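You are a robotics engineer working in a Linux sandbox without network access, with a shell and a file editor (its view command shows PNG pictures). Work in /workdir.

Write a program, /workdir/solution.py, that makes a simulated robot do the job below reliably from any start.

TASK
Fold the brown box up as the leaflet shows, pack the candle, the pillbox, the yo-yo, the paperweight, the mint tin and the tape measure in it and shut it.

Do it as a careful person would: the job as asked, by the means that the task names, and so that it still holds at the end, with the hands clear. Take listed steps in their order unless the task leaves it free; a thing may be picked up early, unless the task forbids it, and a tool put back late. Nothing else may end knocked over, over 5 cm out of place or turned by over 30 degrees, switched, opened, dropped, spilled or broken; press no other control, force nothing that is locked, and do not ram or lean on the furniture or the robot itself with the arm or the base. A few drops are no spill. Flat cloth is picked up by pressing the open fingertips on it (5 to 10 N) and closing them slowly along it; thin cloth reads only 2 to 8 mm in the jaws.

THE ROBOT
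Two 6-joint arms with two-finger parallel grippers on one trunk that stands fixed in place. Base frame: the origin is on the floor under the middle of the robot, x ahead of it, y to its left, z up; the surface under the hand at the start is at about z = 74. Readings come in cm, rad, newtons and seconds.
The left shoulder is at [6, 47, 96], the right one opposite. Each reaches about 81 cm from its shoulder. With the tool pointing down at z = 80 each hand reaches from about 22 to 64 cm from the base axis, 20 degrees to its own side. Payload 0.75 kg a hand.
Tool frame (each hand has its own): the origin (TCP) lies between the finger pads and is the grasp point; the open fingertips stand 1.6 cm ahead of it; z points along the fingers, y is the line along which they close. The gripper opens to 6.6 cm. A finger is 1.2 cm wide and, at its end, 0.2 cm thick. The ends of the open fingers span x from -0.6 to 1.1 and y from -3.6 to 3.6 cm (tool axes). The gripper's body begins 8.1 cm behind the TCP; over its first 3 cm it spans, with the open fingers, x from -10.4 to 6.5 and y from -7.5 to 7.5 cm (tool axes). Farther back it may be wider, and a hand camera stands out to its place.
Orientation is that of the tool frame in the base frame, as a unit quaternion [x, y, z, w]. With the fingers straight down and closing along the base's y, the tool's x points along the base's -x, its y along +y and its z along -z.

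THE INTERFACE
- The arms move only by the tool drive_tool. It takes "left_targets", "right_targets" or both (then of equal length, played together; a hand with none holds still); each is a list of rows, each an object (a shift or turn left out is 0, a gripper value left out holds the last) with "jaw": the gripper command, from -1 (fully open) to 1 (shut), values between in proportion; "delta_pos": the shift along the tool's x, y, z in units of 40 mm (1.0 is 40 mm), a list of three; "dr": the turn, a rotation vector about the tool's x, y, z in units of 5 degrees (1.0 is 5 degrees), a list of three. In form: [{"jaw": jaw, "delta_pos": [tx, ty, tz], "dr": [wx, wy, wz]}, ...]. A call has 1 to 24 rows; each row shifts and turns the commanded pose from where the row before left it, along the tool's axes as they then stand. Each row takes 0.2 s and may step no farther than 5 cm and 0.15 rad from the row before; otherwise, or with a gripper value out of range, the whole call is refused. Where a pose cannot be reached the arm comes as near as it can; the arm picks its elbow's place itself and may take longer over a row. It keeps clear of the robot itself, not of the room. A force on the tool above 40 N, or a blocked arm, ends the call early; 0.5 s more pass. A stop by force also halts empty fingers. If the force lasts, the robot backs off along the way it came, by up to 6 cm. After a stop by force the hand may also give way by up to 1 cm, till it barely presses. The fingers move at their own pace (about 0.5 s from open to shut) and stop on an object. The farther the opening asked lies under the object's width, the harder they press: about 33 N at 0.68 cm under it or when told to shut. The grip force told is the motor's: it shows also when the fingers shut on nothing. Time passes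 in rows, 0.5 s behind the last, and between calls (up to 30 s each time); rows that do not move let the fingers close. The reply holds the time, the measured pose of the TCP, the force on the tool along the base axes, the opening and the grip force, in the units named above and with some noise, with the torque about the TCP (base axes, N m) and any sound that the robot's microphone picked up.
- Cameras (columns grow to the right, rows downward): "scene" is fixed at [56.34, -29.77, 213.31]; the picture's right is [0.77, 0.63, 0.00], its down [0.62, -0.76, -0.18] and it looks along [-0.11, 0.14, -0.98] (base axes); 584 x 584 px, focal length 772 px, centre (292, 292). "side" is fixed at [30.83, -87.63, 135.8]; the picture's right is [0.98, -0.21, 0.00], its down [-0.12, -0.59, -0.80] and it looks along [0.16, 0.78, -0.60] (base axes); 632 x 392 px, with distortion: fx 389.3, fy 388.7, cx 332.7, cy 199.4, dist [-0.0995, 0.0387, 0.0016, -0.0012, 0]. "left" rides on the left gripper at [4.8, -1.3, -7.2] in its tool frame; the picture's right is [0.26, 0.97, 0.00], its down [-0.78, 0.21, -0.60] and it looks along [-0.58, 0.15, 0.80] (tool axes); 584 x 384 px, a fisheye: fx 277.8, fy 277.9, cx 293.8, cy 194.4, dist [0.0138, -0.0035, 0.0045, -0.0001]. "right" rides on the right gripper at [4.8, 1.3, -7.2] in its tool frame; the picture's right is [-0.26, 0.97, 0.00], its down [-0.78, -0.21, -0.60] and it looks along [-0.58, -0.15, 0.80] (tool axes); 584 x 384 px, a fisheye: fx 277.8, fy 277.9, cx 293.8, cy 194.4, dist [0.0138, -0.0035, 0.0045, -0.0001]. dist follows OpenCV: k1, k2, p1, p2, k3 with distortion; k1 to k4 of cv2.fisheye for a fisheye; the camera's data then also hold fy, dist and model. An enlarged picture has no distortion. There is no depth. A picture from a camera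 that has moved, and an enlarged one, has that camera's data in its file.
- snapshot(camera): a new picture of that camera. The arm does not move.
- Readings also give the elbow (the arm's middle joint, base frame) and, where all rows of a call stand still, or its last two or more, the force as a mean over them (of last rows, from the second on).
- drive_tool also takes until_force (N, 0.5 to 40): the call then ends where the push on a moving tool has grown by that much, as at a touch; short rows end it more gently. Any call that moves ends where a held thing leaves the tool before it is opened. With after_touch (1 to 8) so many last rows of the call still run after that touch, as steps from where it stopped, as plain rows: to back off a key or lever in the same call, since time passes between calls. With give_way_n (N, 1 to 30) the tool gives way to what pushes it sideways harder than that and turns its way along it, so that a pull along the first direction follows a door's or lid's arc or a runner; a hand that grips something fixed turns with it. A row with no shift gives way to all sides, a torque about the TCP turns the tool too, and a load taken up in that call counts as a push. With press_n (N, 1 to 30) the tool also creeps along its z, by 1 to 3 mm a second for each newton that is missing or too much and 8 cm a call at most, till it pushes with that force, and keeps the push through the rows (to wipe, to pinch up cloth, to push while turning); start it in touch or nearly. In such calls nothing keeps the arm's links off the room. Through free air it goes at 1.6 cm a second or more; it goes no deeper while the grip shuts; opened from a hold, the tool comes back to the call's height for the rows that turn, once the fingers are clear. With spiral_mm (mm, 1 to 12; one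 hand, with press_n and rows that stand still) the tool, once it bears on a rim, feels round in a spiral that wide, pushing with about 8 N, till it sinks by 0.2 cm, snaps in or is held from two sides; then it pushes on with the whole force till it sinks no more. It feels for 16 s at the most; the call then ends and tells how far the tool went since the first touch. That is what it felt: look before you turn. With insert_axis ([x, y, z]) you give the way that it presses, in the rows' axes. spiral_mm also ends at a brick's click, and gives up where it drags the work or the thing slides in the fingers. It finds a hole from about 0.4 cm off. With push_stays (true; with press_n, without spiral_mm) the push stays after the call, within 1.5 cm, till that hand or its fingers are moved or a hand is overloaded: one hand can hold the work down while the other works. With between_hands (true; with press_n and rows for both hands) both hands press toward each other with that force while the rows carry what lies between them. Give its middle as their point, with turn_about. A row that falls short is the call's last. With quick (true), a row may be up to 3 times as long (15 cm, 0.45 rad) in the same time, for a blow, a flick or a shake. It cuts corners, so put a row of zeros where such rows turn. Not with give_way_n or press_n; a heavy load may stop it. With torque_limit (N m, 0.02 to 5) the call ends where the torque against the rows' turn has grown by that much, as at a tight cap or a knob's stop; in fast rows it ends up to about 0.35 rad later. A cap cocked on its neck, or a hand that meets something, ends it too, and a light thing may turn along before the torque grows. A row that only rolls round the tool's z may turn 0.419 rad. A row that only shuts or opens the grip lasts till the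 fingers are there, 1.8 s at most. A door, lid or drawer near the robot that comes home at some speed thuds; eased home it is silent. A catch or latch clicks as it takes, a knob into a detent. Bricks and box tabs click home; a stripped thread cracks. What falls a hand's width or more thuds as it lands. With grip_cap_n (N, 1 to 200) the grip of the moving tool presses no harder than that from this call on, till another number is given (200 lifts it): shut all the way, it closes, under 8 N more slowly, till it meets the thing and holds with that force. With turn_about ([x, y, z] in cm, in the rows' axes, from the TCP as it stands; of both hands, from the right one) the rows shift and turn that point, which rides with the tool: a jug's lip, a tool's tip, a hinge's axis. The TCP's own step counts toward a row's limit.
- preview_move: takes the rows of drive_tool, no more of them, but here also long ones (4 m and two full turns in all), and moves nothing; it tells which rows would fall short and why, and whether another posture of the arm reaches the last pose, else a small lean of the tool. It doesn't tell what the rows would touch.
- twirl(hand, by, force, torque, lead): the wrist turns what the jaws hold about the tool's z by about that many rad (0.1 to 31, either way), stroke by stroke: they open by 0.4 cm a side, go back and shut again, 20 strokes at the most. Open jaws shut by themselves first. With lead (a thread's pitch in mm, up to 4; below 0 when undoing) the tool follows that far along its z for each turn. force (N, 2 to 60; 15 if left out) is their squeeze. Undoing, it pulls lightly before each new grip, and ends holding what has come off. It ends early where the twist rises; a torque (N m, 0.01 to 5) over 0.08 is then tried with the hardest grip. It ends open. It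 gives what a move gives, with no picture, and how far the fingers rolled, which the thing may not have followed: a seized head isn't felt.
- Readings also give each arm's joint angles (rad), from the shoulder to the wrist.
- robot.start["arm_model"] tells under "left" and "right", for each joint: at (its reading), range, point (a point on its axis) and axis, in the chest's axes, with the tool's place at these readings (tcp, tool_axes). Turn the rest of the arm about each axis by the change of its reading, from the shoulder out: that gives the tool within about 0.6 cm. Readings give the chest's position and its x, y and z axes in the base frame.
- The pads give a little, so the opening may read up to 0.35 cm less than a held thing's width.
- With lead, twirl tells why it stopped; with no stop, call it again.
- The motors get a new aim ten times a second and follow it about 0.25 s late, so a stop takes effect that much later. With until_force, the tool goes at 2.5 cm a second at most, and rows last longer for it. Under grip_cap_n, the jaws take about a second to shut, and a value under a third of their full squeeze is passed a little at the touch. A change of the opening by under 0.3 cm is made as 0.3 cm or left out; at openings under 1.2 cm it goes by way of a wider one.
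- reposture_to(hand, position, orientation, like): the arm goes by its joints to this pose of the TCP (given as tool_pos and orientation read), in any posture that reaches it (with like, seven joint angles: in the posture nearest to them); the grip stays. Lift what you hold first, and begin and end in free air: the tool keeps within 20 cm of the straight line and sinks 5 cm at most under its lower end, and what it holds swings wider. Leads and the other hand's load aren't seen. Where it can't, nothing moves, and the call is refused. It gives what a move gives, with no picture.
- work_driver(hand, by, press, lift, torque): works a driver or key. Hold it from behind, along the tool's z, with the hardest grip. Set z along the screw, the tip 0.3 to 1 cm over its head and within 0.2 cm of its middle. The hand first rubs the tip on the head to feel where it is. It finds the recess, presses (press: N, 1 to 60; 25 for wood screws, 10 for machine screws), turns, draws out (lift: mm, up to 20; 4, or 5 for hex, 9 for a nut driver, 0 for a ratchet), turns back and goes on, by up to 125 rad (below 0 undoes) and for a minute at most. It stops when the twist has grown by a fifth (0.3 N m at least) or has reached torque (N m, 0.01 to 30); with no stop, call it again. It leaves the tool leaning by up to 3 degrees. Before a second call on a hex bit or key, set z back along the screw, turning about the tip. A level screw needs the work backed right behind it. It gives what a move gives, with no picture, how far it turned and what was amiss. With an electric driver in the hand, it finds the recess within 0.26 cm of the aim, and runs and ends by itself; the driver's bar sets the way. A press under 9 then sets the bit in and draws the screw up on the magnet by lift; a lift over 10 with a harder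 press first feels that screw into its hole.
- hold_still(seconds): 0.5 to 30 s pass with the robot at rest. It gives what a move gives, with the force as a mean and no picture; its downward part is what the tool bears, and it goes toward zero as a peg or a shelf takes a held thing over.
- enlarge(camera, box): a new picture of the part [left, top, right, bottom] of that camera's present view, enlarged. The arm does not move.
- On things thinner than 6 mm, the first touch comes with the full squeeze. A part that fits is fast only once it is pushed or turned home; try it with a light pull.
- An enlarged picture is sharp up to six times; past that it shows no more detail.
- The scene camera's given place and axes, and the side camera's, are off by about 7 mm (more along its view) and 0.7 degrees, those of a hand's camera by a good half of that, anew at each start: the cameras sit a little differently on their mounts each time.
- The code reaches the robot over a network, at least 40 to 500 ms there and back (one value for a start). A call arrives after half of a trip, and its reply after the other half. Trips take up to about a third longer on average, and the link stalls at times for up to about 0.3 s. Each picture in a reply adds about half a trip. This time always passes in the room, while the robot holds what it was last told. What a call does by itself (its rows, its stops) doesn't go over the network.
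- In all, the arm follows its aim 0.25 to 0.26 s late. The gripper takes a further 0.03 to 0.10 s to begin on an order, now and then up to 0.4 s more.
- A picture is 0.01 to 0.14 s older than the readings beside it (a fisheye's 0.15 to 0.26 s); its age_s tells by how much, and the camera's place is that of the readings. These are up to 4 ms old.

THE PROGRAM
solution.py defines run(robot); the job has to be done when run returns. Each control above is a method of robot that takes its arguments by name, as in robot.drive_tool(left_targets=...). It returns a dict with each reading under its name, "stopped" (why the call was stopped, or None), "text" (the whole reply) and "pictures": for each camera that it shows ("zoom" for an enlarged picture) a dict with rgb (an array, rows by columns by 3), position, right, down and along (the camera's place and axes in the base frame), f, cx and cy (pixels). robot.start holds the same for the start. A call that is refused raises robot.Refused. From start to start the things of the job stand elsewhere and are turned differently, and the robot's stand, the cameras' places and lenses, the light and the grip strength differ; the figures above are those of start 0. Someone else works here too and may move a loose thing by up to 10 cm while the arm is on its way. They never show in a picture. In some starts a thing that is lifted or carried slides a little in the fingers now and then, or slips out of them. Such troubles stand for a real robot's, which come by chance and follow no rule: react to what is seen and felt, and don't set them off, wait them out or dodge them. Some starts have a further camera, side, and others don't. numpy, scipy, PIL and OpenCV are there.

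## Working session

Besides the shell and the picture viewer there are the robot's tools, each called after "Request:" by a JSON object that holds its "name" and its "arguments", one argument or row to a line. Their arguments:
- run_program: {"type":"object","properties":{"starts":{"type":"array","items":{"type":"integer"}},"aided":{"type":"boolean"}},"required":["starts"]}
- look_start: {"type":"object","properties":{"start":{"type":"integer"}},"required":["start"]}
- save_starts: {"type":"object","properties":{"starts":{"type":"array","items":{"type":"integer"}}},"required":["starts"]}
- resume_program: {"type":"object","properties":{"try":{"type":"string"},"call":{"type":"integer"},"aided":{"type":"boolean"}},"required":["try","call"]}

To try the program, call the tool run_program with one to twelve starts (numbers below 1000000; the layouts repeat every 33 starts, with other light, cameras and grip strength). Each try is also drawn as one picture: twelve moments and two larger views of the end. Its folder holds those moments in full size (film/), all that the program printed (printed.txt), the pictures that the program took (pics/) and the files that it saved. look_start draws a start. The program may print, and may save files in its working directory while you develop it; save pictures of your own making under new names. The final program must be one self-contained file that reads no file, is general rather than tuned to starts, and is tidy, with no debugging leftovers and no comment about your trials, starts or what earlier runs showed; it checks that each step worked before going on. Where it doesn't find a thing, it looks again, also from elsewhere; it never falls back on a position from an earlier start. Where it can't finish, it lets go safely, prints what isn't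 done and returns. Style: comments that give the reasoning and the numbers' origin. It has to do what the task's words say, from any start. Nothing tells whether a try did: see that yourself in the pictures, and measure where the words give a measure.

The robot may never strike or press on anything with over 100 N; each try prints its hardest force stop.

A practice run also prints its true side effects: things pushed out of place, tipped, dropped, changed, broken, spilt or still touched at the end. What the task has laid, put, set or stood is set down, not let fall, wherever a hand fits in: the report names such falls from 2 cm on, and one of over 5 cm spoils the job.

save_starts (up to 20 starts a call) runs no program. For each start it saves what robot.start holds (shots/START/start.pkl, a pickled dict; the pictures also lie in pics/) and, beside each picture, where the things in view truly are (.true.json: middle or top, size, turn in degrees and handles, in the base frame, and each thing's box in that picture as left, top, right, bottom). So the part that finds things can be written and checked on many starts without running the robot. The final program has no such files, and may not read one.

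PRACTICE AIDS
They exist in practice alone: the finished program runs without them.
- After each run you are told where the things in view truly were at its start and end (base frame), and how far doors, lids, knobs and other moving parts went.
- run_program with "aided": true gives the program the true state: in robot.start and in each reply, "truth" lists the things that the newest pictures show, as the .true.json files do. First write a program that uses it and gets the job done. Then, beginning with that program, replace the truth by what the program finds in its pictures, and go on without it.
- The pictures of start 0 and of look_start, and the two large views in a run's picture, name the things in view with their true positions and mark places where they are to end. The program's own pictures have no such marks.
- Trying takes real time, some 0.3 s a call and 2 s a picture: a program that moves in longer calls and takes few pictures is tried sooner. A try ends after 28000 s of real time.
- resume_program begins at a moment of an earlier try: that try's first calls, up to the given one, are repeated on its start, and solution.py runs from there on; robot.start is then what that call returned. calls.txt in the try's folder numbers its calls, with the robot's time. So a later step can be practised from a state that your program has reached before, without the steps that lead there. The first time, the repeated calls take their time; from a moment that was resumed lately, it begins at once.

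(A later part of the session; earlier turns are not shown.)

Request:
{"name": "run_program", "arguments": {
  "starts": [32,99,101,103,109,112,115,116,123,120,130,107]
}}

```text
start 32: the program ran to its end; ended at 3276 s after 1588 calls; force stops 0; side effects: none; picture: runs/098_start32/film.png
truly, at the start (base frame, cm): brown box middle [40.2, -3.3, 74.1], turned 168.0 degrees; candle middle [30.2, 22.5, 76.2], turned -8.0 degrees; brown box inside top [40.2, -3.5, 74.3], turned 168.0 degrees; pillbox middle [39.1, 21.3, 75.8], turned -8.0 degrees; yo-yo middle [31.4, 31.4, 76.2], turned -8.0 degrees; paperweight middle [40.4, 30.2, 75.9], turned -8.0 degrees; mint tin middle [32.7, 40.3, 75.7], turned -8.0 degrees; tape measure middle [41.6, 38.8, 75.7], turned -8.0 degrees; brown box right side middle [28.1, -0.8, 74.1], turned to 0.0 degrees (shut 90.0, open 0.0); brown box right front ear middle [30.4, 10.2, 74.1], turned to -0.0 degrees (shut 90.0, open 0.0); brown box front wall middle [42.5, 7.4, 74.1], turned to -0.0 degrees (shut 90.0, open 0.0); brown box wall top middle [43.0, 9.9, 74.1], turned to -0.0 degrees (shut 90.0, open 0.0); brown box right back ear middle [25.8, -11.4, 74.1], turned to 0.0 degrees (shut 90.0, open 0.0); brown box inner wall middle [43.5, 12.4, 74.1], turned to 0.0 degrees (shut 90.0, open 0.0); brown box back wall middle [38.0, -14.0, 74.1], turned to -0.0 degrees (shut 90.0, open 0.0); brown box left side middle [52.4, -5.9, 74.1], turned to 0.0 degrees (shut 90.0, open 0.0)
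truly, at the end (base frame, cm): brown box middle [36.8, -11.4, 74.1], turned -177.0 degrees; candle middle [30.8, -14.6, 75.6], turned -5.0 degrees; brown box inside top [36.8, -11.6, 74.3], turned -177.0 degrees; pillbox middle [30.5, -8.6, 75.2], turned -5.0 degrees; yo-yo middle [36.6, -15.3, 75.6], turned -34.0 degrees; paperweight middle [35.6, -8.5, 75.3], turned 4.0 degrees; mint tin middle [31.9, 4.2, 74.8], turned -15.0 degrees; tape measure middle [41.6, 38.8, 75.7], turned -8.0 degrees; brown box lid flap middle [38.4, -38.2, 85.6], turned to 69.2 degrees (shut 90.0, open 0.0); brown box lid middle [38.0, -31.2, 80.1], turned to -0.8 degrees (shut 90.0, open 0.0); brown box right lid wing middle [28.4, -31.2, 81.7], turned to 93.6 degrees (shut 90.0, open 0.0); brown box left lid wing middle [47.4, -30.1, 81.7], turned to 97.5 degrees (shut 90.0, open 0.0); blue kit board middle [35.9, 30.8, 74.4], turned -8.0 degrees; brown box back wall middle [37.4, -22.0, 75.2], turned to 28.3 degrees (shut 90.0, open 0.0); yellow t-shirt middle [62.1, -63.1, 77.8], its own corners (two of the hem, then the upper outer ends) [[52.5, -66.3, 74.7], [61.7, -66.6, 74.5], [69.0, -70.3, 74.8], [58.7, -53.6, 74.5]], the middle of its top edge [71.6, -59.1, 75.5], 23% lying open; t-shirt basket middle [62.3, -62.0, 77.5], turned -90.0 degrees
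truly, parts that move: brown box right side turns from 90 (shut) to 0 (open) degrees: 0 at the start, 0 to 146.3 on the way, 90.4 at the end; brown box right front ear turns from 90 (shut) to 0 (open) degrees: -0 at the start, -27.4 to 125.9 on the way, 89.6 at the end; brown box front wall turns from 90 (shut) to 0 (open) degrees: -0 at the start, -0.3 to 90.7 on the way, 89.4 at the end; brown box wall top turns from 90 (shut) to 0 (open) degrees: -0 at the start, -0 to 98.3 on the way, 80.7 at the end; brown box right back ear turns from 90 (shut) to 0 (open) degrees: 0 at the start, -27.4 to 172 on the way, 94.8 at the end; brown box inner wall turns from 90 (shut) to 0 (open) degrees: 0 at the start, -0.3 to 109.8 on the way, 98.2 at the end; brown box back wall turns from 90 (shut) to 0 (open) degrees: -0 at the start, -1 to 29.9 on the way, 28.3 at the end; brown box left side turns from 90 (shut) to 0 (open) degrees: 0 at the start, 0 to 144.2 on the way, 88.9 at the end

start 99: the program ran to its end; ended at 2099 s after 1162 calls; force stops 0; side effects: none; picture: runs/098_start99/film.png
truly, at the start (base frame, cm): brown box middle [41.5, -15.1, 74.1], turned -172.0 degrees; candle middle [34.2, 22.2, 76.2], turned -90.0 degrees; brown box inside top [41.5, -15.3, 74.3], turned -172.0 degrees; pillbox middle [34.2, 13.2, 75.8], turned -90.0 degrees; yo-yo middle [43.2, 22.2, 76.2], turned -90.0 degrees; paperweight middle [43.2, 13.2, 75.9], turned -90.0 degrees; mint tin middle [52.2, 22.1, 75.7], turned -90.0 degrees; tape measure middle [51.9, 13.1, 75.7], turned -90.0 degrees; blue kit board middle [43.2, 17.7, 74.4], turned -90.0 degrees; brown box right front ear middle [27.7, -5.7, 74.1], turned to -0.0 degrees (shut 90.0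, open 0.0); brown box right side middle [29.1, -16.8, 74.1], turned to 0.0 degrees (shut 90.0, open 0.0); brown box front wall middle [40.0, -4.3, 74.1], turned to -0.0 degrees (shut 90.0, open 0.0); brown box wall top middle [39.7, -1.7, 74.1], turned to -0.0 degrees (shut 90.0, open 0.0); brown box inner wall middle [39.3, 0.8, 74.1], turned to 0.0 degrees (shut 90.0, open 0.0); brown box right back ear middle [30.6, -27.6, 74.1], turned to 0.0 degrees (shut 90.0, open 0.0); towel basket middle [63.5, 49.0, 77.5], turned -90.0 degrees
truly, at the end (base frame, cm): brown box middle [37.3, -10.9, 74.1], turned -175.0 degrees; candle middle [31.3, -14.8, 75.6], turned -85.0 degrees; brown box inside top [37.3, -11.1, 74.3], turned -175.0 degrees; pillbox middle [31.0, -9.1, 75.2], turned -130.0 degrees; yo-yo middle [37.2, -15.0, 75.6], turned -86.0 degrees; paperweight middle [36.4, -8.3, 75.3], turned -115.0 degrees; mint tin middle [43.1, -13.9, 75.1], turned -85.0 degrees; tape measure middle [42.3, -7.9, 75.2], turned -88.0 degrees; brown box back wall middle [38.1, -19.7, 76.4], turned to 87.2 degrees (shut 90.0, open 0.0); brown box right back ear middle [30.5, -19.9, 76.3], turned to 89.4 degrees (shut 90.0, open 0.0); brown box left back ear middle [45.7, -18.5, 76.4], turned to 89.4 degrees (shut 90.0, open 0.0); blue kit board middle [43.2, 17.7, 74.4], turned -90.0 degrees; brown box lid middle [37.4, -11.6, 78.6], turned to 93.3 degrees (shut 90.0, open 0.0); brown box right lid wing middle [27.8, -12.2, 76.8], turned to 92.5 degrees (shut 90.0, open 0.0); brown box right side middle [27.2, -11.9, 76.4], turned to 91.1 degrees (shut 90.0, open 0.0); brown box left lid wing middle [47.0, -10.5, 76.8], turned to 90.3 degrees (shut 90.0, open 0.0)
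truly, parts that move: brown box right front ear turns from 90 (shut) to 0 (open) degrees: -0 at the start, -58.9 to 132.1 on the way, 89.6 at the end; brown box right side turns from 90 (shut) to 0 (open) degrees: 0 at the start, 0 to 154.9 on the way, 91.1 at the end; brown box front wall turns from 90 (shut) to 0 (open) degrees: -0 at the start, -0.4 to 90.7 on the way, 89.4 at the end; brown box wall top turns from 90 (shut) to 0 (open) degrees: -0 at the start, -0 to 98.3 on the way, 80.8 at the end; brown box inner wall turns from 90 (shut) to 0 (open) degrees: 0 at the start, -0.6 to 108 on the way, 98.2 at the end; brown box right back ear turns from 90 (shut) to 0 (open) degrees: 0 at the start, -58.8 to 172 on the way, 89.4 at the end; brown box lid flap turns from 90 (shut) to 0 (open) degrees: 0 at the start, 0 to 129.8 on the way, 86.3 at the end; brown box lid turns from 90 (shut) to 0 (open) degrees: 0 at the start, -1 to 93.5 on the way, 93.3 at the end

start 101: the program ran to its end; ended at 1904 s after 1074 calls; force stops 0; side effects: none; picture: runs/098_start101/film.png
truly, at the start (base frame, cm): brown box middle [44.5, -8.4, 74.1], turned 170.0 degrees; candle middle [66.8, 22.5, 76.2], turned 96.0 degrees; brown box inside top [44.5, -8.6, 74.3], turned 170.0 degrees; pillbox middle [65.9, 31.5, 75.8], turned 96.0 degrees; yo-yo middle [57.9, 21.5, 76.2], turned 96.0 degrees; paperweight middle [56.9, 30.5, 75.9], turned 96.0 degrees; mint tin middle [48.9, 20.6, 75.7], turned 96.0 degrees; tape measure middle [48.2, 29.6, 75.7], turned 96.0 degrees; brown box right side middle [32.2, -6.3, 74.1], turned to 0.0 degrees (shut 90.0, open 0.0); brown box right back ear middle [30.5, -17.1, 74.1], turned to 0.0 degrees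 (shut 90.0, open 0.0); brown box right front ear middle [34.1, 4.7, 74.1], turned to -0.0 degrees (shut 90.0, open 0.0); blue kit board middle [57.4, 26.0, 74.4], turned 96.0 degrees; brown box back wall middle [42.7, -19.2, 74.1], turned to -0.0 degrees (shut 90.0, open 0.0); brown box front wall middle [46.3, 2.4, 74.1], turned to -0.0 degrees (shut 90.0, open 0.0); brown box wall top middle [46.7, 4.9, 74.1], turned to -0.0 degrees (shut 90.0, open 0.0); brown box inner wall middle [47.1, 7.4, 74.1], turned to 0.0 degrees (shut 90.0, open 0.0)
truly, at the end (base frame, cm): brown box middle [37.1, -10.7, 74.1], turned -176.0 degrees; candle middle [31.0, -14.5, 75.6], turned 103.0 degrees; brown box inside top [37.1, -10.9, 74.3], turned -176.0 degrees; pillbox middle [30.3, -7.9, 75.2], turned 101.0 degrees; yo-yo middle [36.6, -14.6, 75.6], turned 86.0 degrees; paperweight middle [36.2, -7.7, 75.3], turned 65.0 degrees; mint tin middle [43.2, -13.6, 75.1], turned 94.0 degrees; tape measure middle [42.6, -7.6, 75.2], turned 100.0 degrees; brown box right back ear middle [30.1, -19.6, 76.4], turned to 89.3 degrees (shut 90.0, open 0.0); brown box back wall middle [37.8, -19.4, 76.4], turned to 87.0 degrees (shut 90.0, open 0.0); brown box left back ear middle [45.3, -18.4, 76.4], turned to 89.3 degrees (shut 90.0, open 0.0); brown box lid middle [37.2, -11.4, 79.0], turned to 90.6 degrees (shut 90.0, open 0.0); brown box right lid wing middle [27.6, -11.8, 77.3], turned to 94.3 degrees (shut 90.0, open 0.0); brown box right side middle [27.0, -11.5, 76.4], turned to 89.4 degrees (shut 90.0, open 0.0); brown box left lid wing middle [46.7, -10.3, 77.3], turned to 94.3 degrees (shut 90.0, open 0.0); brown box left side middle [47.3, -9.9, 76.4], turned to 89.2 degrees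 (shut 90.0, open 0.0)
truly, parts that move: brown box right side turns from 90 (shut) to 0 (open) degrees: 0 at the start, 0 to 146.2 on the way, 89.4 at the end; brown box right back ear turns from 90 (shut) to 0 (open) degrees: 0 at the start, -23.4 to 172 on the way, 89.3 at the end; brown box right front ear turns from 90 (shut) to 0 (open) degrees: -0 at the start, -23.3 to 130.5 on the way, 89.6 at the end; brown box back wall turns from 90 (shut) to 0 (open) degrees: -0 at the start, -0.4 to 91.5 on the way, 87 at the end; brown box front wall turns from 90 (shut) to 0 (open) degrees: -0 at the start, -0.1 to 90.7 on the way, 89.4 at the end; brown box wall top turns from 90 (shut) to 0 (open) degrees: -0 at the start, -0 to 97.8 on the way, 80.8 at the end; brown box inner wall turns from 90 (shut) to 0 (open) degrees: 0 at the start, -0.7 to 109.2 on the way, 98.2 at the end; brown box lid flap turns from 90 (shut) to 0 (open) degrees: 0 at the start, 0 to 132.9 on the way, 88.4 at the end

start 103: the program ran to its end; ended at 2229 s after 1210 calls; force stops 2, the hardest at 40 N; side effects: none; picture: runs/098_start103/film.png
truly, at the start (base frame, cm): brown box middle [40.2, -18.7, 74.1], turned -160.0 degrees; candle middle [33.9, 16.7, 76.2], turned -84.0 degrees; brown box inside top [40.3, -18.9, 74.3], turned -160.0 degrees; pillbox middle [34.9, 7.7, 75.8], turned -84.0 degrees; yo-yo middle [42.9, 17.6, 76.2], turned -84.0 degrees; paperweight middle [43.9, 8.7, 75.9], turned -84.0 degrees; mint tin middle [51.8, 18.6, 75.7], turned -84.0 degrees; tape measure middle [52.6, 9.6, 75.7], turned -84.0 degrees; brown box front wall middle [36.6, -8.5, 74.1], turned to -0.0 degrees (shut 90.0, open 0.0); brown box right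 front ear middle [24.8, -12.4, 74.1], turned to -0.0 degrees (shut 90.0, open 0.0); brown box wall top middle [35.7, -6.0, 74.1], turned to -0.0 degrees (shut 90.0, open 0.0); brown box inner wall middle [34.9, -3.6, 74.1], turned to 0.0 degrees (shut 90.0, open 0.0); brown box right side middle [28.5, -22.9, 74.1], turned to 0.0 degrees (shut 90.0, open 0.0); brown box left front ear middle [48.2, -4.1, 74.1], turned to -0.0 degrees (shut 90.0, open 0.0); blue kit board middle [43.4, 13.2, 74.4], turned -84.0 degrees; brown box left side middle [51.9, -14.6, 74.1], turned to 0.0 degrees (shut 90.0, open 0.0)
truly, at the end (base frame, cm): brown box middle [37.7, -11.5, 74.1], turned -176.0 degrees; candle middle [31.8, -14.9, 75.6], turned -123.0 degrees; brown box inside top [37.7, -11.6, 74.3], turned -176.0 degrees; pillbox middle [30.8, -9.2, 75.2], turned -93.0 degrees; yo-yo middle [37.4, -15.4, 75.6], turned -79.0 degrees; paperweight middle [36.7, -8.7, 75.3], turned -175.0 degrees; mint tin middle [43.8, -14.5, 75.1], turned -85.0 degrees; tape measure middle [43.4, -8.1, 75.2], turned -149.0 degrees; brown box right back ear middle [30.7, -20.4, 76.4], turned to 89.3 degrees (shut 90.0, open 0.0); brown box back wall middle [38.4, -20.2, 76.4], turned to 87.0 degrees (shut 90.0, open 0.0); brown box left back ear middle [45.9, -19.2, 76.4], turned to 89.3 degrees (shut 90.0, open 0.0); brown box lid middle [37.8, -12.2, 79.0], turned to 90.5 degrees (shut 90.0, open 0.0); brown box right lid wing middle [28.2, -12.5, 77.3], turned to 95.6 degrees (shut 90.0, open 0.0); blue kit board middle [43.4, 13.2, 74.4], turned -84.0 degrees; brown box right side middle [27.5, -12.2, 76.4], turned to 89.1 degrees (shut 90.0, open 0.0); brown box left lid wing middle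 [47.2, -11.1, 77.3], turned to 96.7 degrees (shut 90.0, open 0.0)
truly, parts that move: brown box front wall turns from 90 (shut) to 0 (open) degrees: -0 at the start, -0.1 to 90.7 on the way, 89.4 at the end; brown box right front ear turns from 90 (shut) to 0 (open) degrees: -0 at the start, -32.2 to 129.9 on the way, 89.6 at the end; brown box wall top turns from 90 (shut) to 0 (open) degrees: -0 at the start, -0 to 97.7 on the way, 81 at the end; brown box inner wall turns from 90 (shut) to 0 (open) degrees: 0 at the start, 0 to 109.4 on the way, 97.9 at the end; brown box right side turns from 90 (shut) to 0 (open) degrees: 0 at the start, 0 to 147.6 on the way, 89.1 at the end; brown box left front ear turns from 90 (shut) to 0 (open) degrees: -0 at the start, -16.3 to 122.7 on the way, 89.7 at the end; brown box left side turns from 90 (shut) to 0 (open) degrees: 0 at the start, 0 to 143.7 on the way, 89.1 at the end; brown box right lid wing turns from 90 (shut) to 0 (open) degrees: 0 at the start, 0 to 172 on the way, 95.6 at the end

start 109: the program ran to its end; ended at 2542 s after 1184 calls; force stops 0; side effects: none; picture: runs/098_start109/film.png
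truly, at the start (base frame, cm): brown box middle [45.9, -13.0, 74.1], turned 148.0 degrees; candle middle [33.9, 21.8, 76.2], turned -88.0 degrees; brown box inside top [45.8, -13.1, 74.3], turned 148.0 degrees; pillbox middle [34.3, 12.9, 75.8], turned -88.0 degrees; yo-yo middle [42.9, 22.2, 76.2], turned -88.0 degrees; paperweight middle [43.3, 13.2, 75.9], turned -88.0 degrees; mint tin middle [51.9, 22.6, 75.7], turned -88.0 degrees; tape measure middle [52.1, 13.6, 75.7], turned -88.0 degrees; blue kit board middle [43.1, 17.7, 74.4], turned -88.0 degrees; towel basket middle [63.5, 49.0, 77.5], turned -90.0 degrees; dishtowel middle [66.2, 47.7, 76.5], its own corners [[66.6, 60.6, 74.5], [59.3, 46.8, 74.7], [72.2, 36.1, 74.5], [72.6, 49.0, 76.1]], 22% lying open; brown box right back ear middle [29.7, -15.7, 74.1], turned to 0.0 degrees (shut 90.0, open 0.0); brown box right side middle [35.3, -6.4, 74.1], turned to 0.0 degrees (shut 90.0, open 0.0); brown box right lid wing middle [24.8, -25.4, 74.1], turned to 0.0 degrees (shut 90.0, open 0.0); brown box right front ear middle [41.2, 3.1, 74.1], turned to -0.0 degrees (shut 90.0, open 0.0); brown box back wall middle [40.2, -22.3, 74.1], turned to -0.0 degrees (shut 90.0, open 0.0)
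truly, at the end (base frame, cm): brown box middle [36.6, -11.3, 74.1], turned -176.0 degrees; candle middle [30.4, -15.2, 75.6], turned -83.0 degrees; brown box inside top [36.6, -11.5, 74.3], turned -176.0 degrees; pillbox middle [30.0, -9.2, 75.2], turned -130.0 degrees; yo-yo middle [36.3, -15.4, 75.6], turned -81.0 degrees; paperweight middle [35.3, -8.7, 75.3], turned -118.0 degrees; mint tin middle [42.4, -14.1, 75.1], turned -86.0 degrees; tape measure middle [41.8, -7.9, 75.2], turned -92.0 degrees; brown box back wall middle [37.2, -20.1, 76.4], turned to 87.2 degrees (shut 90.0, open 0.0); brown box right back ear middle [29.5, -20.2, 76.4], turned to 89.3 degrees (shut 90.0, open 0.0); brown box left back ear middle [44.8, -19.2, 76.4], turned to 89.3 degrees (shut 90.0, open 0.0); blue kit board middle [43.1, 17.8, 74.4], turned -88.0 degrees; brown box lid middle [36.6, -12.1, 78.7], turned to 92.7 degrees (shut 90.0, open 0.0); brown box right lid wing middle [27.0, -12.4, 76.9], turned to 93.8 degrees (shut 90.0, open 0.0); brown box right side middle [26.4, -12.0, 76.4], turned to 89.4 degrees (shut 90.0, open 0.0); brown box left lid wing middle [46.2, -11.1, 76.9], turned to 91.5 degrees (shut 90.0, open 0.0)
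truly, parts that move: brown box right back ear turns from 90 (shut) to 0 (open) degrees: 0 at the start, -15.4 to 172 on the way, 89.3 at the end; brown box right side turns from 90 (shut) to 0 (open) degrees: 0 at the start, 0 to 141.7 on the way, 89.4 at the end; brown box right lid wing turns from 90 (shut) to 0 (open) degrees: 0 at the start, 0 to 164.9 on the way, 93.8 at the end; brown box right front ear turns from 90 (shut) to 0 (open) degrees: -0 at the start, -15.4 to 129.3 on the way, 89.6 at the end; brown box back wall turns from 90 (shut) to 0 (open) degrees: -0 at the start, -0.7 to 90.7 on the way, 87.2 at the end; brown box left lid wing turns from 90 (shut) to 0 (open) degrees: 0 at the start, 0 to 162.4 on the way, 91.5 at the end; brown box lid turns from 90 (shut) to 0 (open) degrees: 0 at the start, -2.1 to 93 on the way, 92.7 at the end; brown box lid flap turns from 90 (shut) to 0 (open) degrees: 0 at the start, 0 to 134.9 on the way, 86.8 at the end

start 112: the program ran to its end; ended at 2216 s after 1253 calls; force stops 1, the hardest at 40 N; side effects: none; picture: runs/098_start112/film.png
truly, at the start (base frame, cm): brown box middle [31.6, -13.0, 74.1], turned 179.0 degrees; candle middle [31.6, 25.2, 76.2], turned -98.0 degrees; brown box inside top [31.6, -13.1, 74.3], turned 179.0 degrees; pillbox middle [30.4, 16.2, 75.8], turned -98.0 degrees; yo-yo middle [40.5, 24.0, 76.2], turned -98.0 degrees; paperweight middle [39.3, 15.1, 75.9], turned -98.0 degrees; mint tin middle [49.4, 22.8, 75.7], turned -98.0 degrees; tape measure middle [48.0, 13.9, 75.7], turned -98.0 degrees; towel basket middle [58.5, 49.0, 77.5], turned -90.0 degrees; dishtowel middle [61.2, 47.7, 76.5], its own corners [[61.5, 60.6, 74.5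], [54.3, 46.8, 74.7], [67.2, 36.2, 74.5], [67.5, 49.0, 76.1]], 22% lying open; brown box front wall middle [31.9, -2.0, 74.1], turned to -0.0 degrees (shut 90.0, open 0.0); brown box wall top middle [31.9, 0.6, 74.1], turned to -0.0 degrees (shut 90.0, open 0.0); brown box inner wall middle [32.0, 3.1, 74.1], turned to 0.0 degrees (shut 90.0, open 0.0); brown box right front ear middle [19.5, -1.5, 74.1], turned to -0.0 degrees (shut 90.0, open 0.0); blue kit board middle [39.9, 19.5, 74.4], turned -98.0 degrees; brown box right side middle [19.2, -12.7, 74.1], turned to -0.0 degrees (shut 90.0, open 0.0)
truly, at the end (base frame, cm): brown box middle [38.2, -10.9, 74.1], turned -172.0 degrees; candle middle [32.5, -14.7, 75.6], turned -89.0 degrees; brown box inside top [38.3, -11.1, 74.3], turned -172.0 degrees; pillbox middle [31.8, -8.5, 75.2], turned -91.0 degrees; yo-yo middle [38.5, -15.0, 75.6], turned 179.0 degrees; paperweight middle [37.4, -8.1, 75.3], turned -171.0 degrees; mint tin middle [44.5, -13.7, 75.1], turned -83.0 degrees; tape measure middle [43.6, -7.6, 75.2], turned -46.0 degrees; brown box right back ear middle [31.8, -20.2, 76.4], turned to 90.0 degrees (shut 90.0, open 0.0); brown box back wall middle [39.4, -19.6, 76.4], turned to 87.2 degrees (shut 90.0, open 0.0); blue kit board middle [39.9, 19.5, 74.4], turned -98.0 degrees; brown box lid middle [38.3, -11.6, 78.7], turned to 92.6 degrees (shut 90.0, open 0.0); brown box left back ear middle [46.9, -18.2, 76.4], turned to 89.4 degrees (shut 90.0, open 0.0); brown box right lid wing middle [28.7, -12.6, 76.9], turned to 92.2 degrees (shut 90.0, open 0.0); brown box right side middle [28.2, -12.3, 76.4], turned to 90.3 degrees (shut 90.0, open 0.0); brown box left lid wing middle [47.8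, -10.1, 76.9], turned to 95.3 degrees (shut 90.0, open 0.0)
truly, parts that move: brown box front wall turns from 90 (shut) to 0 (open) degrees: -0 at the start, -0.4 to 92.5 on the way, 89.4 at the end; brown box wall top turns from 90 (shut) to 0 (open) degrees: -0 at the start, -0 to 98.4 on the way, 81.2 at the end; brown box inner wall turns from 90 (shut) to 0 (open) degrees: 0 at the start, -0.2 to 108.4 on the way, 97.7 at the end; brown box right front ear turns from 90 (shut) to 0 (open) degrees: -0 at the start, -16.6 to 128.6 on the way, 89.6 at the end; brown box right side turns from 90 (shut) to 0 (open) degrees: -0 at the start, -0 to 142.2 on the way, 90.3 at the end; brown box left lid wing turns from 90 (shut) to 0 (open) degrees: 0 at the start, 0 to 172 on the way, 95.3 at the end; brown box lid flap turns from 90 (shut) to 0 (open) degrees: 0 at the start, 0 to 125.2 on the way, 87 at the end; brown box lid turns from 90 (shut) to 0 (open) degrees: 0 at the start, -1 to 92.6 on the way, 92.6 at the end

start 115: the program ran to its end; ended at 2375 s after 1272 calls; force stops 1, the hardest at 40 N; side effects: none; picture: runs/098_start115/film.png
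truly, at the start (base frame, cm): brown box middle [41.4, -8.8, 74.1], turned 164.0 degrees; candle middle [57.8, 14.8, 76.2], turned 83.0 degrees; brown box inside top [41.4, -8.9, 74.3], turned 164.0 degrees; pillbox middle [59.0, 23.7, 75.8], turned 83.0 degrees; yo-yo middle [48.9, 15.9, 76.2], turned 83.0 degrees; paperweight middle [50.1, 24.9, 75.9], turned 83.0 degrees; mint tin middle [40.0, 17.1, 75.7], turned 83.0 degrees; tape measure middle [41.4, 26.0, 75.7], turned 83.0 degrees; brown box right side middle [29.5, -5.4, 74.1], turned to 0.0 degrees (shut 90.0, open 0.0); brown box right back ear middle [26.6, -15.9, 74.1], turned to 0.0 degrees (shut 90.0, open 0.0); brown box back wall middle [38.5, -19.3, 74.1], turned to -0.0 degrees (shut 90.0, open 0.0); brown box right front ear middle [32.5, 5.3, 74.1], turned to -0.0 degrees (shut 90.0, open 0.0); brown box front wall middle [44.4, 1.8, 74.1], turned to -0.0 degrees (shut 90.0, open 0.0); brown box wall top middle [45.1, 4.2, 74.1], turned to -0.0 degrees (shut 90.0, open 0.0); brown box inner wall middle [45.7, 6.7, 74.1], turned to 0.0 degrees (shut 90.0, open 0.0); brown box left side middle [53.4, -12.1, 74.1], turned to 0.0 degrees (shut 90.0, open 0.0)
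truly, at the end (base frame, cm): brown box middle [39.4, -11.8, 74.1], turned -176.0 degrees; candle middle [33.2, -15.2, 75.6], turned 86.0 degrees; brown box inside top [39.5, -12.0, 74.3], turned -176.0 degrees; pillbox middle [32.6, -8.8, 75.2], turned 87.0 degrees; yo-yo middle [39.5, -15.8, 75.6], turned 12.0 degrees; paperweight middle [38.5, -8.9, 75.3], turned 126.0 degrees; mint tin middle [45.4, -14.7, 75.1], turned 94.0 degrees; tape measure middle [44.9, -8.9, 75.2], turned 87.0 degrees; brown box right back ear middle [32.5, -20.7, 76.4], turned to 89.4 degrees (shut 90.0, open 0.0); brown box back wall middle [40.1, -20.6, 76.4], turned to 87.3 degrees (shut 90.0, open 0.0); brown box left back ear middle [47.7, -19.6, 76.4], turned to 89.4 degrees (shut 90.0, open 0.0); brown box lid middle [39.5, -12.5, 78.5], turned to 93.6 degrees (shut 90.0, open 0.0); brown box right lid wing middle [29.9, -13.0, 76.8], turned to 92.9 degrees (shut 90.0, open 0.0); brown box right side middle [29.3, -12.6, 76.4], turned to 89.5 degrees (shut 90.0, open 0.0); blue kit board middle [49.5, 20.4, 74.4], turned 83.0 degrees; brown box left lid wing middle [49.1, -11.5, 76.8], turned to 92.6 degrees (shut 90.0, open 0.0)
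truly, parts that move: brown box right side turns from 90 (shut) to 0 (open) degrees: 0 at the start, 0 to 144.8 on the way, 89.5 at the end; brown box right back ear turns from 90 (shut) to 0 (open) degrees: 0 at the start, -19.8 to 172 on the way, 89.4 at the end; brown box back wall turns from 90 (shut) to 0 (open) degrees: -0 at the start, -1.6 to 90.8 on the way, 87.3 at the end; brown box right front ear turns from 90 (shut) to 0 (open) degrees: -0 at the start, -19.7 to 127.4 on the way, 89.6 at the end; brown box front wall turns from 90 (shut) to 0 (open) degrees: -0 at the start, -0.1 to 90.7 on the way, 89.4 at the end; brown box wall top turns from 90 (shut) to 0 (open) degrees: -0 at the start, -0.1 to 98.3 on the way, 80.8 at the end; brown box inner wall turns from 90 (shut) to 0 (open) degrees: 0 at the start, -0.7 to 109.6 on the way, 98.1 at the end; brown box left side turns from 90 (shut) to 0 (open) degrees: 0 at the start, 0 to 140.8 on the way, 89.4 at the end

start 116: the program ran to its end; ended at 2409 s after 1202 calls; force stops 0; side effects: none; picture: runs/098_start116/film.png
truly, at the start (base frame, cm): brown box middle [44.5, -6.4, 74.1], turned 171.0 degrees; candle middle [41.1, 40.5, 76.2], turned 176.0 degrees; brown box inside top [44.4, -6.5, 74.3], turned 171.0 degrees; pillbox middle [32.1, 41.1, 75.8], turned 176.0 degrees; yo-yo middle [40.5, 31.5, 76.2], turned 176.0 degrees; paperweight middle [31.6, 32.1, 75.9], turned 176.0 degrees; mint tin middle [40.0, 22.5, 75.7], turned 176.0 degrees; tape measure middle [31.0, 23.3, 75.7], turned 176.0 degrees; brown box right front ear middle [33.9, 6.6, 74.1], turned to -0.0 degrees (shut 90.0, open 0.0); brown box right side middle [32.2, -4.5, 74.1], turned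 to 0.0 degrees (shut 90.0, open 0.0); blue kit board middle [36.1, 31.8, 74.4], turned 176.0 degrees; brown box front wall middle [46.1, 4.4, 74.1], turned to -0.0 degrees (shut 90.0, open 0.0); brown box wall top middle [46.5, 7.0, 74.1], turned to -0.0 degrees (shut 90.0, open 0.0); brown box inner wall middle [46.9, 9.5, 74.1], turned to 0.0 degrees (shut 90.0, open 0.0); brown box right back ear middle [30.6, -15.2, 74.1], turned to 0.0 degrees (shut 90.0, open 0.0); brown box back wall middle [42.8, -17.2, 74.1], turned to -0.0 degrees (shut 90.0, open 0.0)
truly, at the end (base frame, cm): brown box middle [36.4, -10.6, 74.1], turned -176.0 degrees; candle middle [30.2, -14.2, 75.6], turned 165.0 degrees; brown box inside top [36.4, -10.7, 74.3], turned -176.0 degrees; pillbox middle [29.8, -7.7, 75.2], turned 150.0 degrees; yo-yo middle [36.2, -14.6, 75.6], turned 179.0 degrees; paperweight middle [35.1, -7.8, 75.3], turned -176.0 degrees; mint tin middle [42.7, -13.5, 75.1], turned 95.0 degrees; tape measure middle [41.8, -7.3, 75.2], turned 135.0 degrees; brown box back wall middle [37.0, -19.3, 76.4], turned to 87.1 degrees (shut 90.0, open 0.0); brown box right back ear middle [29.4, -19.5, 76.4], turned to 89.4 degrees (shut 90.0, open 0.0); blue kit board middle [36.1, 31.8, 74.4], turned 176.0 degrees; brown box left back ear middle [44.6, -18.3, 76.4], turned to 89.3 degrees (shut 90.0, open 0.0); brown box lid middle [36.4, -11.3, 78.8], turned to 91.5 degrees (shut 90.0, open 0.0); brown box right lid wing middle [26.8, -11.7, 77.1], turned to 91.5 degrees (shut 90.0, open 0.0); brown box right side middle [26.3, -11.3, 76.4], turned to 90.5 degrees (shut 90.0, open 0.0); brown box left lid wing middle [46.0, -10.2, 77.1], turned to 90.8 degrees (shut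 90.0, open 0.0)
truly, parts that move: brown box right front ear turns from 90 (shut) to 0 (open) degrees: -0 at the start, -28.8 to 134.3 on the way, 89.6 at the end; brown box right side turns from 90 (shut) to 0 (open) degrees: 0 at the start, 0 to 146.7 on the way, 90.5 at the end; brown box front wall turns from 90 (shut) to 0 (open) degrees: -0 at the start, -0.1 to 90.7 on the way, 89.4 at the end; brown box wall top turns from 90 (shut) to 0 (open) degrees: -0 at the start, -0 to 98.1 on the way, 80.6 at the end; brown box inner wall turns from 90 (shut) to 0 (open) degrees: 0 at the start, -0.7 to 109.3 on the way, 98.4 at the end; brown box right back ear turns from 90 (shut) to 0 (open) degrees: 0 at the start, -28.7 to 172 on the way, 89.4 at the end; brown box back wall turns from 90 (shut) to 0 (open) degrees: -0 at the start, -0.6 to 90.8 on the way, 87.1 at the end; brown box lid turns from 90 (shut) to 0 (open) degrees: 0 at the start, -1.1 to 92 on the way, 91.5 at the end

start 123: the program ran to its end; ended at 854 s after 487 calls; force stops 0; side effects: none; picture: runs/098_start123/film.png
truly, at the start (base frame, cm): brown box middle [43.9, -7.4, 74.1], turned -171.0 degrees; candle middle [68.0, 20.6, 76.2], turned 90.0 degrees; brown box inside top [44.0, -7.6, 74.3], turned -171.0 degrees; pillbox middle [68.0, 29.6, 75.8], turned 90.0 degrees; yo-yo middle [59.0, 20.6, 76.2], turned 90.0 degrees; paperweight middle [59.0, 29.6, 75.9], turned 90.0 degrees; mint tin middle [50.0, 20.6, 75.7], turned 90.0 degrees; tape measure middle [50.3, 29.6, 75.7], turned 90.0 degrees; brown box right side middle [31.7, -9.5, 74.1], turned to 0.0 degrees (shut 90.0, open 0.0); brown box right front ear middle [29.9, 1.6, 74.1],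 turned to -0.0 degrees (shut 90.0, open 0.0); brown box right back ear middle [33.5, -20.2, 74.1], turned to 0.0 degrees (shut 90.0, open 0.0); brown box front wall middle [42.2, 3.3, 74.1], turned to -0.0 degrees (shut 90.0, open 0.0); brown box back wall middle [45.7, -18.2, 74.1], turned to -0.0 degrees (shut 90.0, open 0.0); brown box wall top middle [41.7, 5.9, 74.1], turned to -0.0 degrees (shut 90.0, open 0.0); brown box inner wall middle [41.3, 8.4, 74.1], turned to 0.0 degrees (shut 90.0, open 0.0); brown box right lid wing middle [36.2, -30.7, 74.1], turned to 0.0 degrees (shut 90.0, open 0.0)
truly, at the end (base frame, cm): brown box middle [40.6, -20.9, 74.2], turned 175.0 degrees; candle middle [68.0, 20.6, 76.2], turned 90.0 degrees; brown box inside top [40.6, -21.0, 74.3], turned 175.0 degrees; pillbox middle [68.0, 29.6, 75.8], turned 90.0 degrees; yo-yo middle [59.0, 20.6, 76.2], turned 90.0 degrees; paperweight middle [59.0, 29.6, 75.9], turned 90.0 degrees; mint tin middle [50.0, 20.6, 75.7], turned 90.0 degrees; tape measure middle [50.3, 29.6, 75.7], turned 90.0 degrees; brown box lid flap middle [38.0, -52.1, 74.2], turned to 0.2 degrees (shut 90.0, open 0.0); brown box lid middle [38.9, -42.1, 74.1], turned to 0.0 degrees (shut 90.0, open 0.0); brown box left lid wing middle [50.2, -43.4, 74.2], turned to 0.0 degrees (shut 90.0, open 0.0); brown box right lid wing middle [27.4, -41.5, 74.2], turned to 0.2 degrees (shut 90.0, open 0.0); brown box back wall middle [39.7, -31.8, 74.2], turned to -0.0 degrees (shut 90.0, open 0.0); brown box left back ear middle [48.2, -31.0, 76.8], turned to 63.2 degrees (shut 90.0, open 0.0); brown box right back ear middle [31.6, -29.6, 76.7], turned to 62.6 degrees (shut 90.0, open 0.0); yellow t-shirt middle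 [67.1, -63.1, 77.8], its own corners (two of the hem, then the upper outer ends) [[57.5, -66.3, 74.7], [66.7, -66.6, 74.5], [74.0, -70.3, 74.8], [63.7, -53.6, 74.5]], the middle of its top edge [76.6, -59.1, 75.5], 23% lying open
truly, parts that move: brown box right side turns from 90 (shut) to 0 (open) degrees: 0 at the start, 0 to 145.7 on the way, 80.3 at the end; brown box right front ear turns from 90 (shut) to 0 (open) degrees: -0 at the start, -23.6 to 131.5 on the way, 66.3 at the end; brown box right back ear turns from 90 (shut) to 0 (open) degrees: 0 at the start, -23.6 to 124.8 on the way, 62.6 at the end; brown box front wall turns from 90 (shut) to 0 (open) degrees: -0 at the start, -0 to 0.9 on the way, 0 at the end; brown box back wall turns from 90 (shut) to 0 (open) degrees: -0 at the start, -1.4 to 0.1 on the way, -0 at the end; brown box wall top turns from 90 (shut) to 0 (open) degrees: -0 at the start, -0 to 0.2 on the way, 0.1 at the end; brown box inner wall turns from 90 (shut) to 0 (open) degrees: 0 at the start, 0 to 0.1 on the way, 0.1 at the end; brown box right lid wing turns from 90 (shut) to 0 (open) degrees: 0 at the start, 0 to 0.2 on the way, 0.2 at the end

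start 120: the program ran to its end; ended at 2257 s after 1191 calls; force stops 0; side effects: none; picture: runs/098_start120/film.png
truly, at the start (base frame, cm): brown box middle [46.2, -14.8, 74.1], turned 150.0 degrees; candle middle [39.1, 12.5, 76.2], turned 0.0 degrees; brown box inside top [46.2, -15.0, 74.3], turned 150.0 degrees; pillbox middle [48.1, 12.5, 75.8], turned 0.0 degrees; yo-yo middle [39.1, 21.5, 76.2], turned 0.0 degrees; paperweight middle [48.1, 21.5, 75.9], turned 0.0 degrees; mint tin middle [39.2, 30.5, 75.7], turned 0.0 degrees; tape measure middle [48.2, 30.3, 75.7], turned 0.0 degrees; brown box right side middle [35.5, -8.6, 74.1], turned to 0.0 degrees (shut 90.0, open 0.0); brown box right front ear middle [41.0, 1.1, 74.1], turned to -0.0 degrees (shut 90.0, open 0.0); brown box right back ear middle [30.1, -18.1, 74.1], turned to 0.0 degrees (shut 90.0, open 0.0); blue kit board middle [43.6, 21.5, 74.4], turned 0.0 degrees; brown box front wall middle [51.7, -5.3, 74.1], turned to -0.0 degrees (shut 90.0, open 0.0); brown box back wall middle [40.8, -24.3, 74.1], turned to -0.0 degrees (shut 90.0, open 0.0); brown box right lid wing middle [25.6, -27.9, 74.1], turned to 0.0 degrees (shut 90.0, open 0.0); brown box wall top middle [52.9, -3.1, 74.1], turned to -0.0 degrees (shut 90.0, open 0.0)
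truly, at the end (base frame, cm): brown box middle [40.6, -11.3, 74.1], turned -169.0 degrees; candle middle [34.8, -15.4, 75.6], turned -31.0 degrees; brown box inside top [40.7, -11.5, 74.3], turned -169.0 degrees; pillbox middle [33.3, -9.5, 75.2], turned 41.0 degrees; yo-yo middle [40.8, -15.1, 75.6], turned 59.0 degrees; paperweight middle [39.1, -8.5, 75.3], turned 72.0 degrees; mint tin middle [46.4, -13.7, 75.1], turned 101.0 degrees; tape measure middle [45.6, -7.6, 75.2], turned 72.0 degrees; brown box right back ear middle [34.9, -21.0, 76.3], turned to 89.6 degrees (shut 90.0, open 0.0); brown box back wall middle [42.4, -19.9, 76.4], turned to 87.0 degrees (shut 90.0, open 0.0); blue kit board middle [43.8, 22.2, 74.4], turned 1.0 degrees; brown box right lid wing middle [31.4, -13.5, 77.3], turned to 97.0 degrees (shut 90.0, open 0.0); brown box lid middle [40.8, -12.0, 79.0], turned to 90.3 degrees (shut 90.0, open 0.0); brown box right side middle [30.7, -13.3, 76.4], turned to 91.1 degrees (shut 90.0, open 0.0); brown box left back ear middle [49.8, -18.0, 76.4], turned to 89.4 degrees (shut 90.0, open 0.0); brown box left lid wing middle [50.2, -9.8, 77.3], turned to 92.6 degrees (shut 90.0, open 0.0)
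truly, parts that move: brown box right side turns from 90 (shut) to 0 (open) degrees: 0 at the start, 0 to 148.6 on the way, 91.1 at the end; brown box right front ear turns from 90 (shut) to 0 (open) degrees: -0 at the start, -30 to 126.4 on the way, 89.6 at the end; brown box right back ear turns from 90 (shut) to 0 (open) degrees: 0 at the start, -30.3 to 172 on the way, 89.6 at the end; brown box front wall turns from 90 (shut) to 0 (open) degrees: -0 at the start, -0.1 to 90.7 on the way, 89.4 at the end; brown box back wall turns from 90 (shut) to 0 (open) degrees: -0 at the start, -0.9 to 91 on the way, 87 at the end; brown box right lid wing turns from 90 (shut) to 0 (open) degrees: 0 at the start, 0 to 172 on the way, 97 at the end; brown box wall top turns from 90 (shut) to 0 (open) degrees: -0 at the start, -0 to 98.3 on the way, 80.7 at the end; brown box left lid wing turns from 90 (shut) to 0 (open) degrees: 0 at the start, 0 to 162.8 on the way, 92.6 at the end

start 130: the program ran to its end; ended at 722 s after 429 calls; force stops 0; side effects: none; picture: runs/098_start130/film.png
truly, at the start (base frame, cm): brown box middle [47.0, -8.6, 74.1], turned -160.0 degrees; candle middle [39.7, 28.4, 76.2], turned -91.0 degrees; brown box inside top [47.1, -8.7, 74.3], turned -160.0 degrees; pillbox middle [39.5, 19.4, 75.8], turned -91.0 degrees; yo-yo middle [48.7, 28.2, 76.2], turned -91.0 degrees; paperweight middle [48.5, 19.2, 75.9], turned -91.0 degrees; mint tin middle [57.7, 28.0, 75.7], turned -91.0 degrees; tape measure middle [57.2, 19.0, 75.7], turned -91.0 degrees; brown box right front ear middle [31.6, -2.2, 74.1], turned to -0.0 degrees (shut 90.0, open 0.0); brown box right side middle [35.3, -12.7, 74.1], turned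 to 0.0 degrees (shut 90.0, open 0.0); brown box wall top middle [42.5, 4.2, 74.1], turned to -0.0 degrees (shut 90.0, open 0.0); brown box front wall middle [43.4, 1.7, 74.1], turned to -0.0 degrees (shut 90.0, open 0.0); brown box inner wall middle [41.6, 6.6, 74.1], turned to 0.0 degrees (shut 90.0, open 0.0); blue kit board middle [48.6, 23.7, 74.4], turned -91.0 degrees; brown box right back ear middle [39.0, -23.0, 74.1], turned to 0.0 degrees (shut 90.0, open 0.0); brown box left front ear middle [55.0, 6.1, 74.1], turned to -0.0 degrees (shut 90.0, open 0.0)
truly, at the end (base frame, cm): brown box middle [40.1, -20.6, 74.2], turned 176.0 degrees; candle middle [39.7, 28.4, 76.2], turned -91.0 degrees; brown box inside top [40.1, -20.7, 74.3], turned 176.0 degrees; pillbox middle [39.5, 19.4, 75.8], turned -91.0 degrees; yo-yo middle [48.7, 28.2, 76.2], turned -91.0 degrees; paperweight middle [48.5, 19.2, 75.9], turned -91.0 degrees; mint tin middle [57.7, 28.0, 75.7], turned -91.0 degrees; tape measure middle [57.2, 19.0, 75.7], turned -91.0 degrees; brown box lid flap middle [37.8, -51.8, 74.2], turned to 0.1 degrees (shut 90.0, open 0.0); brown box lid middle [38.6, -41.8, 74.1], turned to -0.0 degrees (shut 90.0, open 0.0); brown box left lid wing middle [50.0, -43.0, 74.2], turned to 0.0 degrees (shut 90.0, open 0.0); brown box right lid wing middle [27.1, -41.3, 74.2], turned to 0.0 degrees (shut 90.0, open 0.0); blue kit board middle [48.6, 23.7, 74.4], turned -91.0 degrees; brown box back wall middle [39.3, -31.5, 74.2], turned to 0.0 degrees (shut 90.0, open 0.0); brown box left back ear middle [47.6, -30.7, 76.7], turned to 62.1 degrees (shut 90.0, open 0.0); brown box right back ear middle [31.1, -29.3, 76.8], turned to 66.6 degrees (shut 90.0, open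 0.0)
truly, parts that move: brown box right front ear turns from 90 (shut) to 0 (open) degrees: -0 at the start, -28.6 to 128.1 on the way, 63.8 at the end; brown box right side turns from 90 (shut) to 0 (open) degrees: 0 at the start, 0 to 146.8 on the way, 78 at the end; brown box wall top turns from 90 (shut) to 0 (open) degrees: -0 at the start, -0 to 0.3 on the way, 0.2 at the end; brown box front wall turns from 90 (shut) to 0 (open) degrees: -0 at the start, -0.1 to 0.9 on the way, -0 at the end; brown box inner wall turns from 90 (shut) to 0 (open) degrees: 0 at the start, 0 to 0.2 on the way, 0.2 at the end; brown box right back ear turns from 90 (shut) to 0 (open) degrees: 0 at the start, -28.5 to 133.3 on the way, 66.6 at the end; brown box left front ear turns from 90 (shut) to 0 (open) degrees: -0 at the start, -14.3 to 1 on the way, -1.6 at the end; brown box back wall turns from 90 (shut) to 0 (open) degrees: -0 at the start, -0.8 to 0.1 on the way, 0 at the end

start 107: the program ran to its end; ended at 2537 s after 1254 calls; force stops 0; side effects: none; picture: runs/098_start107/film.png
truly, at the start (base frame, cm): brown box middle [46.0, -13.5, 74.1], turned -178.0 degrees; candle middle [34.8, 23.3, 76.2], turned -88.0 degrees; brown box inside top [46.0, -13.7, 74.3], turned -178.0 degrees; pillbox middle [35.2, 14.3, 75.8], turned -88.0 degrees; yo-yo middle [43.8, 23.7, 76.2], turned -88.0 degrees; paperweight middle [44.2, 14.7, 75.9], turned -88.0 degrees; mint tin middle [52.8, 24.1, 75.7], turned -88.0 degrees; tape measure middle [52.9, 15.1, 75.7], turned -88.0 degrees; blue kit board middle [44.0, 19.2, 74.4], turned -88.0 degrees; brown box right side middle [33.6, -13.8, 74.1], turned to 0.0 degrees (shut 90.0, open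 0.0); brown box right front ear middle [33.3, -2.7, 74.1], turned to -0.0 degrees (shut 90.0, open 0.0); brown box right back ear middle [33.9, -24.7, 74.1], turned to 0.0 degrees (shut 90.0, open 0.0); brown box front wall middle [45.7, -2.6, 74.1], turned to -0.0 degrees (shut 90.0, open 0.0); brown box inner wall middle [45.6, 2.5, 74.1], turned to 0.0 degrees (shut 90.0, open 0.0); brown box wall top middle [45.6, 0.0, 74.1], turned to -0.0 degrees (shut 90.0, open 0.0); brown box back wall middle [46.3, -24.4, 74.1], turned to -0.0 degrees (shut 90.0, open 0.0)
truly, at the end (base frame, cm): brown box middle [37.0, -9.8, 74.1], turned -171.0 degrees; candle middle [31.6, -13.8, 75.6], turned -94.0 degrees; brown box inside top [37.0, -10.0, 74.3], turned -171.0 degrees; pillbox middle [29.8, -7.5, 75.2], turned -93.0 degrees; yo-yo middle [37.5, -13.8, 75.6], turned -125.0 degrees; paperweight middle [35.9, -7.2, 75.3], turned -109.0 degrees; mint tin middle [43.6, -12.6, 75.1], turned -81.0 degrees; tape measure middle [41.9, -6.5, 75.2], turned -125.0 degrees; brown box right back ear middle [30.8, -19.3, 76.4], turned to 89.3 degrees (shut 90.0, open 0.0); brown box back wall middle [38.4, -18.5, 76.4], turned to 87.1 degrees (shut 90.0, open 0.0); brown box right lid wing middle [27.6, -11.7, 77.1], turned to 92.4 degrees (shut 90.0, open 0.0); brown box right side middle [26.9, -11.4, 76.4], turned to 89.2 degrees (shut 90.0, open 0.0); brown box lid middle [37.1, -10.5, 78.9], turned to 91.5 degrees (shut 90.0, open 0.0); brown box left back ear middle [45.9, -16.8, 76.4], turned to 89.4 degrees (shut 90.0, open 0.0); blue kit board middle [44.0, 19.2, 74.4], turned -88.0 degrees; brown box right front ear middle [28.4, -2.7, 76.4], turned to 89.6 degrees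 (shut 90.0, open 0.0)
truly, parts that move: brown box right side turns from 90 (shut) to 0 (open) degrees: 0 at the start, 0 to 146.8 on the way, 89.2 at the end; brown box right front ear turns from 90 (shut) to 0 (open) degrees: -0 at the start, -27.9 to 133.1 on the way, 89.6 at the end; brown box right back ear turns from 90 (shut) to 0 (open) degrees: 0 at the start, -27.9 to 172 on the way, 89.3 at the end; brown box front wall turns from 90 (shut) to 0 (open) degrees: -0 at the start, -0.1 to 90.6 on the way, 89.4 at the end; brown box inner wall turns from 90 (shut) to 0 (open) degrees: 0 at the start, -0.2 to 109.6 on the way, 98.4 at the end; brown box wall top turns from 90 (shut) to 0 (open) degrees: -0 at the start, -0 to 97.8 on the way, 80.6 at the end; brown box back wall turns from 90 (shut) to 0 (open) degrees: -0 at the start, -0.4 to 90.7 on the way, 87.1 at the end; brown box right lid wing turns from 90 (shut) to 0 (open) degrees: 0 at the start, 0 to 166.4 on the way, 92.4 at the end
```

```bash
cd /workdir; echo ==32; sed -n '/STEP.*packing/,$p' runs/098_start32/out.txt | grep -v '^  look' | cut -c1-140 | sed -n '18,50p;$p'; echo ==123; sed -n '/STEP.*wall top/,$p' runs/098_start123/out.txt | cut -c1-120 | head -32; echo ==130; sed -n '/STEP.*far front ear/,$p' runs/098_start130/out.txt | cut -c1-140
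```

```text
==32
  things cand[-6.1 -2.9] pill[-6.1  3.1] yo-y pape mint tape
  move 785 yo-yo right [31.9  4.2] -> [ 36.7 -14.9] pitch 0 packs
     seen [ 0.   -0.12] w 4.86
  things cand[-6.1 -2.9] pill[-6.1  3.2] yo-y[-0.5 -3.8] pape mint tape
  move 809 paperweight left [40.5 30.7] -> [31.9  3.8] pitch 0 
     seen [-0.02  0.14] w 4.46
  things cand[-6.1 -2.9] pill[-6.1  3.2] yo-y[-0.5 -3.8] pape mint tape
  move 832 paperweight right [32.  4.] -> [35.9 -8.1] pitch 0 packs
     seen [ 0.   -0.12] w 4.46
  things cand[-6.1 -2.9] pill[-6.1  3.2] yo-y[-0.5 -3.8] pape[-1.   2.9] mint tape
  move 857 mint tin left [32.8 40.6] -> [32.1  4.4] pitch 15 
     seen [ 0.12 -0.25] w 4.13
  things cand[-6.1 -2.9] pill[-6.1  3.2] yo-y[-0.5 -3.8] pape[-1.   2.9] mint tape
  move 884 mint tin right [32.1  3.7] -> [32.1  4.2] pitch 0 
     seen [0. 0.] w 4.13
  things cand[-6.1 -2.9] pill[-6.1  3.2] yo-y[-0.5 -3.8] pape[-1.   2.9] mint tape
  move 915 mint tin right [32.6  4.5] -> [32.1  4.2] pitch 0 
     seen [0. 0.] w 4.12
  things cand[-6.1 -2.9] pill[-6.1  3.2] yo-y[-0.5 -3.8] pape[-1.   2.9] mint tape
  move 946 mint tin right [32.6  4.1] -> [32.1  4.2] pitch 0 
     seen [0. 0.] w 4.12
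  things cand[-6.1 -2.9] pill[-6.1  3.2] yo-y[-0.5 -3.8] pape[-1.   2.9] mint tape
  move 976 mint tin right [32.5  4.2] -> [32.1  4.2] pitch 0 
     seen [0. 0.] w 4.12
  things cand[-6.1 -2.9] pill[-6.1  3.2] yo-y[-0.5 -3.8] pape[-1.   2.9] mint tape
  move 1007 mint tin right [32.5  4.1] -> [32.1  4.2] pitch 0 
     seen [0. 0.] w 4.12
  things cand[-6.1 -2.9] pill[-6.1  3.2] yo-y[-0.5 -3.8] pape[-1.   2.9] mint tape
  move 1038 mint tin right [32.6  4.1] -> [32.1  4.2] pitch 0 
     seen [0. 0.] w 4.12
  things cand[-6.1 -2.9] pill[-6.1  3.2] yo-y[-0.5 -3.8] pape[-1.   2.9] mint tape
  move 1069 mint tin right [32.5  4.2] -> [32.1  4.2] pitch 0 
     seen [0. 0.] w 4.12
Giving up: packing the mint tin, the tape measure does not take. Not done: packing the mint tin, the tape measure, shutting the lid.
==123
==130
STEP 405 turning the far front ear in
  carry to [ 40. -21.] -4.0
Giving up: the box is not to be seen. Not done: turning the far front ear in, folding the wall top, raising the front wall, rolling the inne
```

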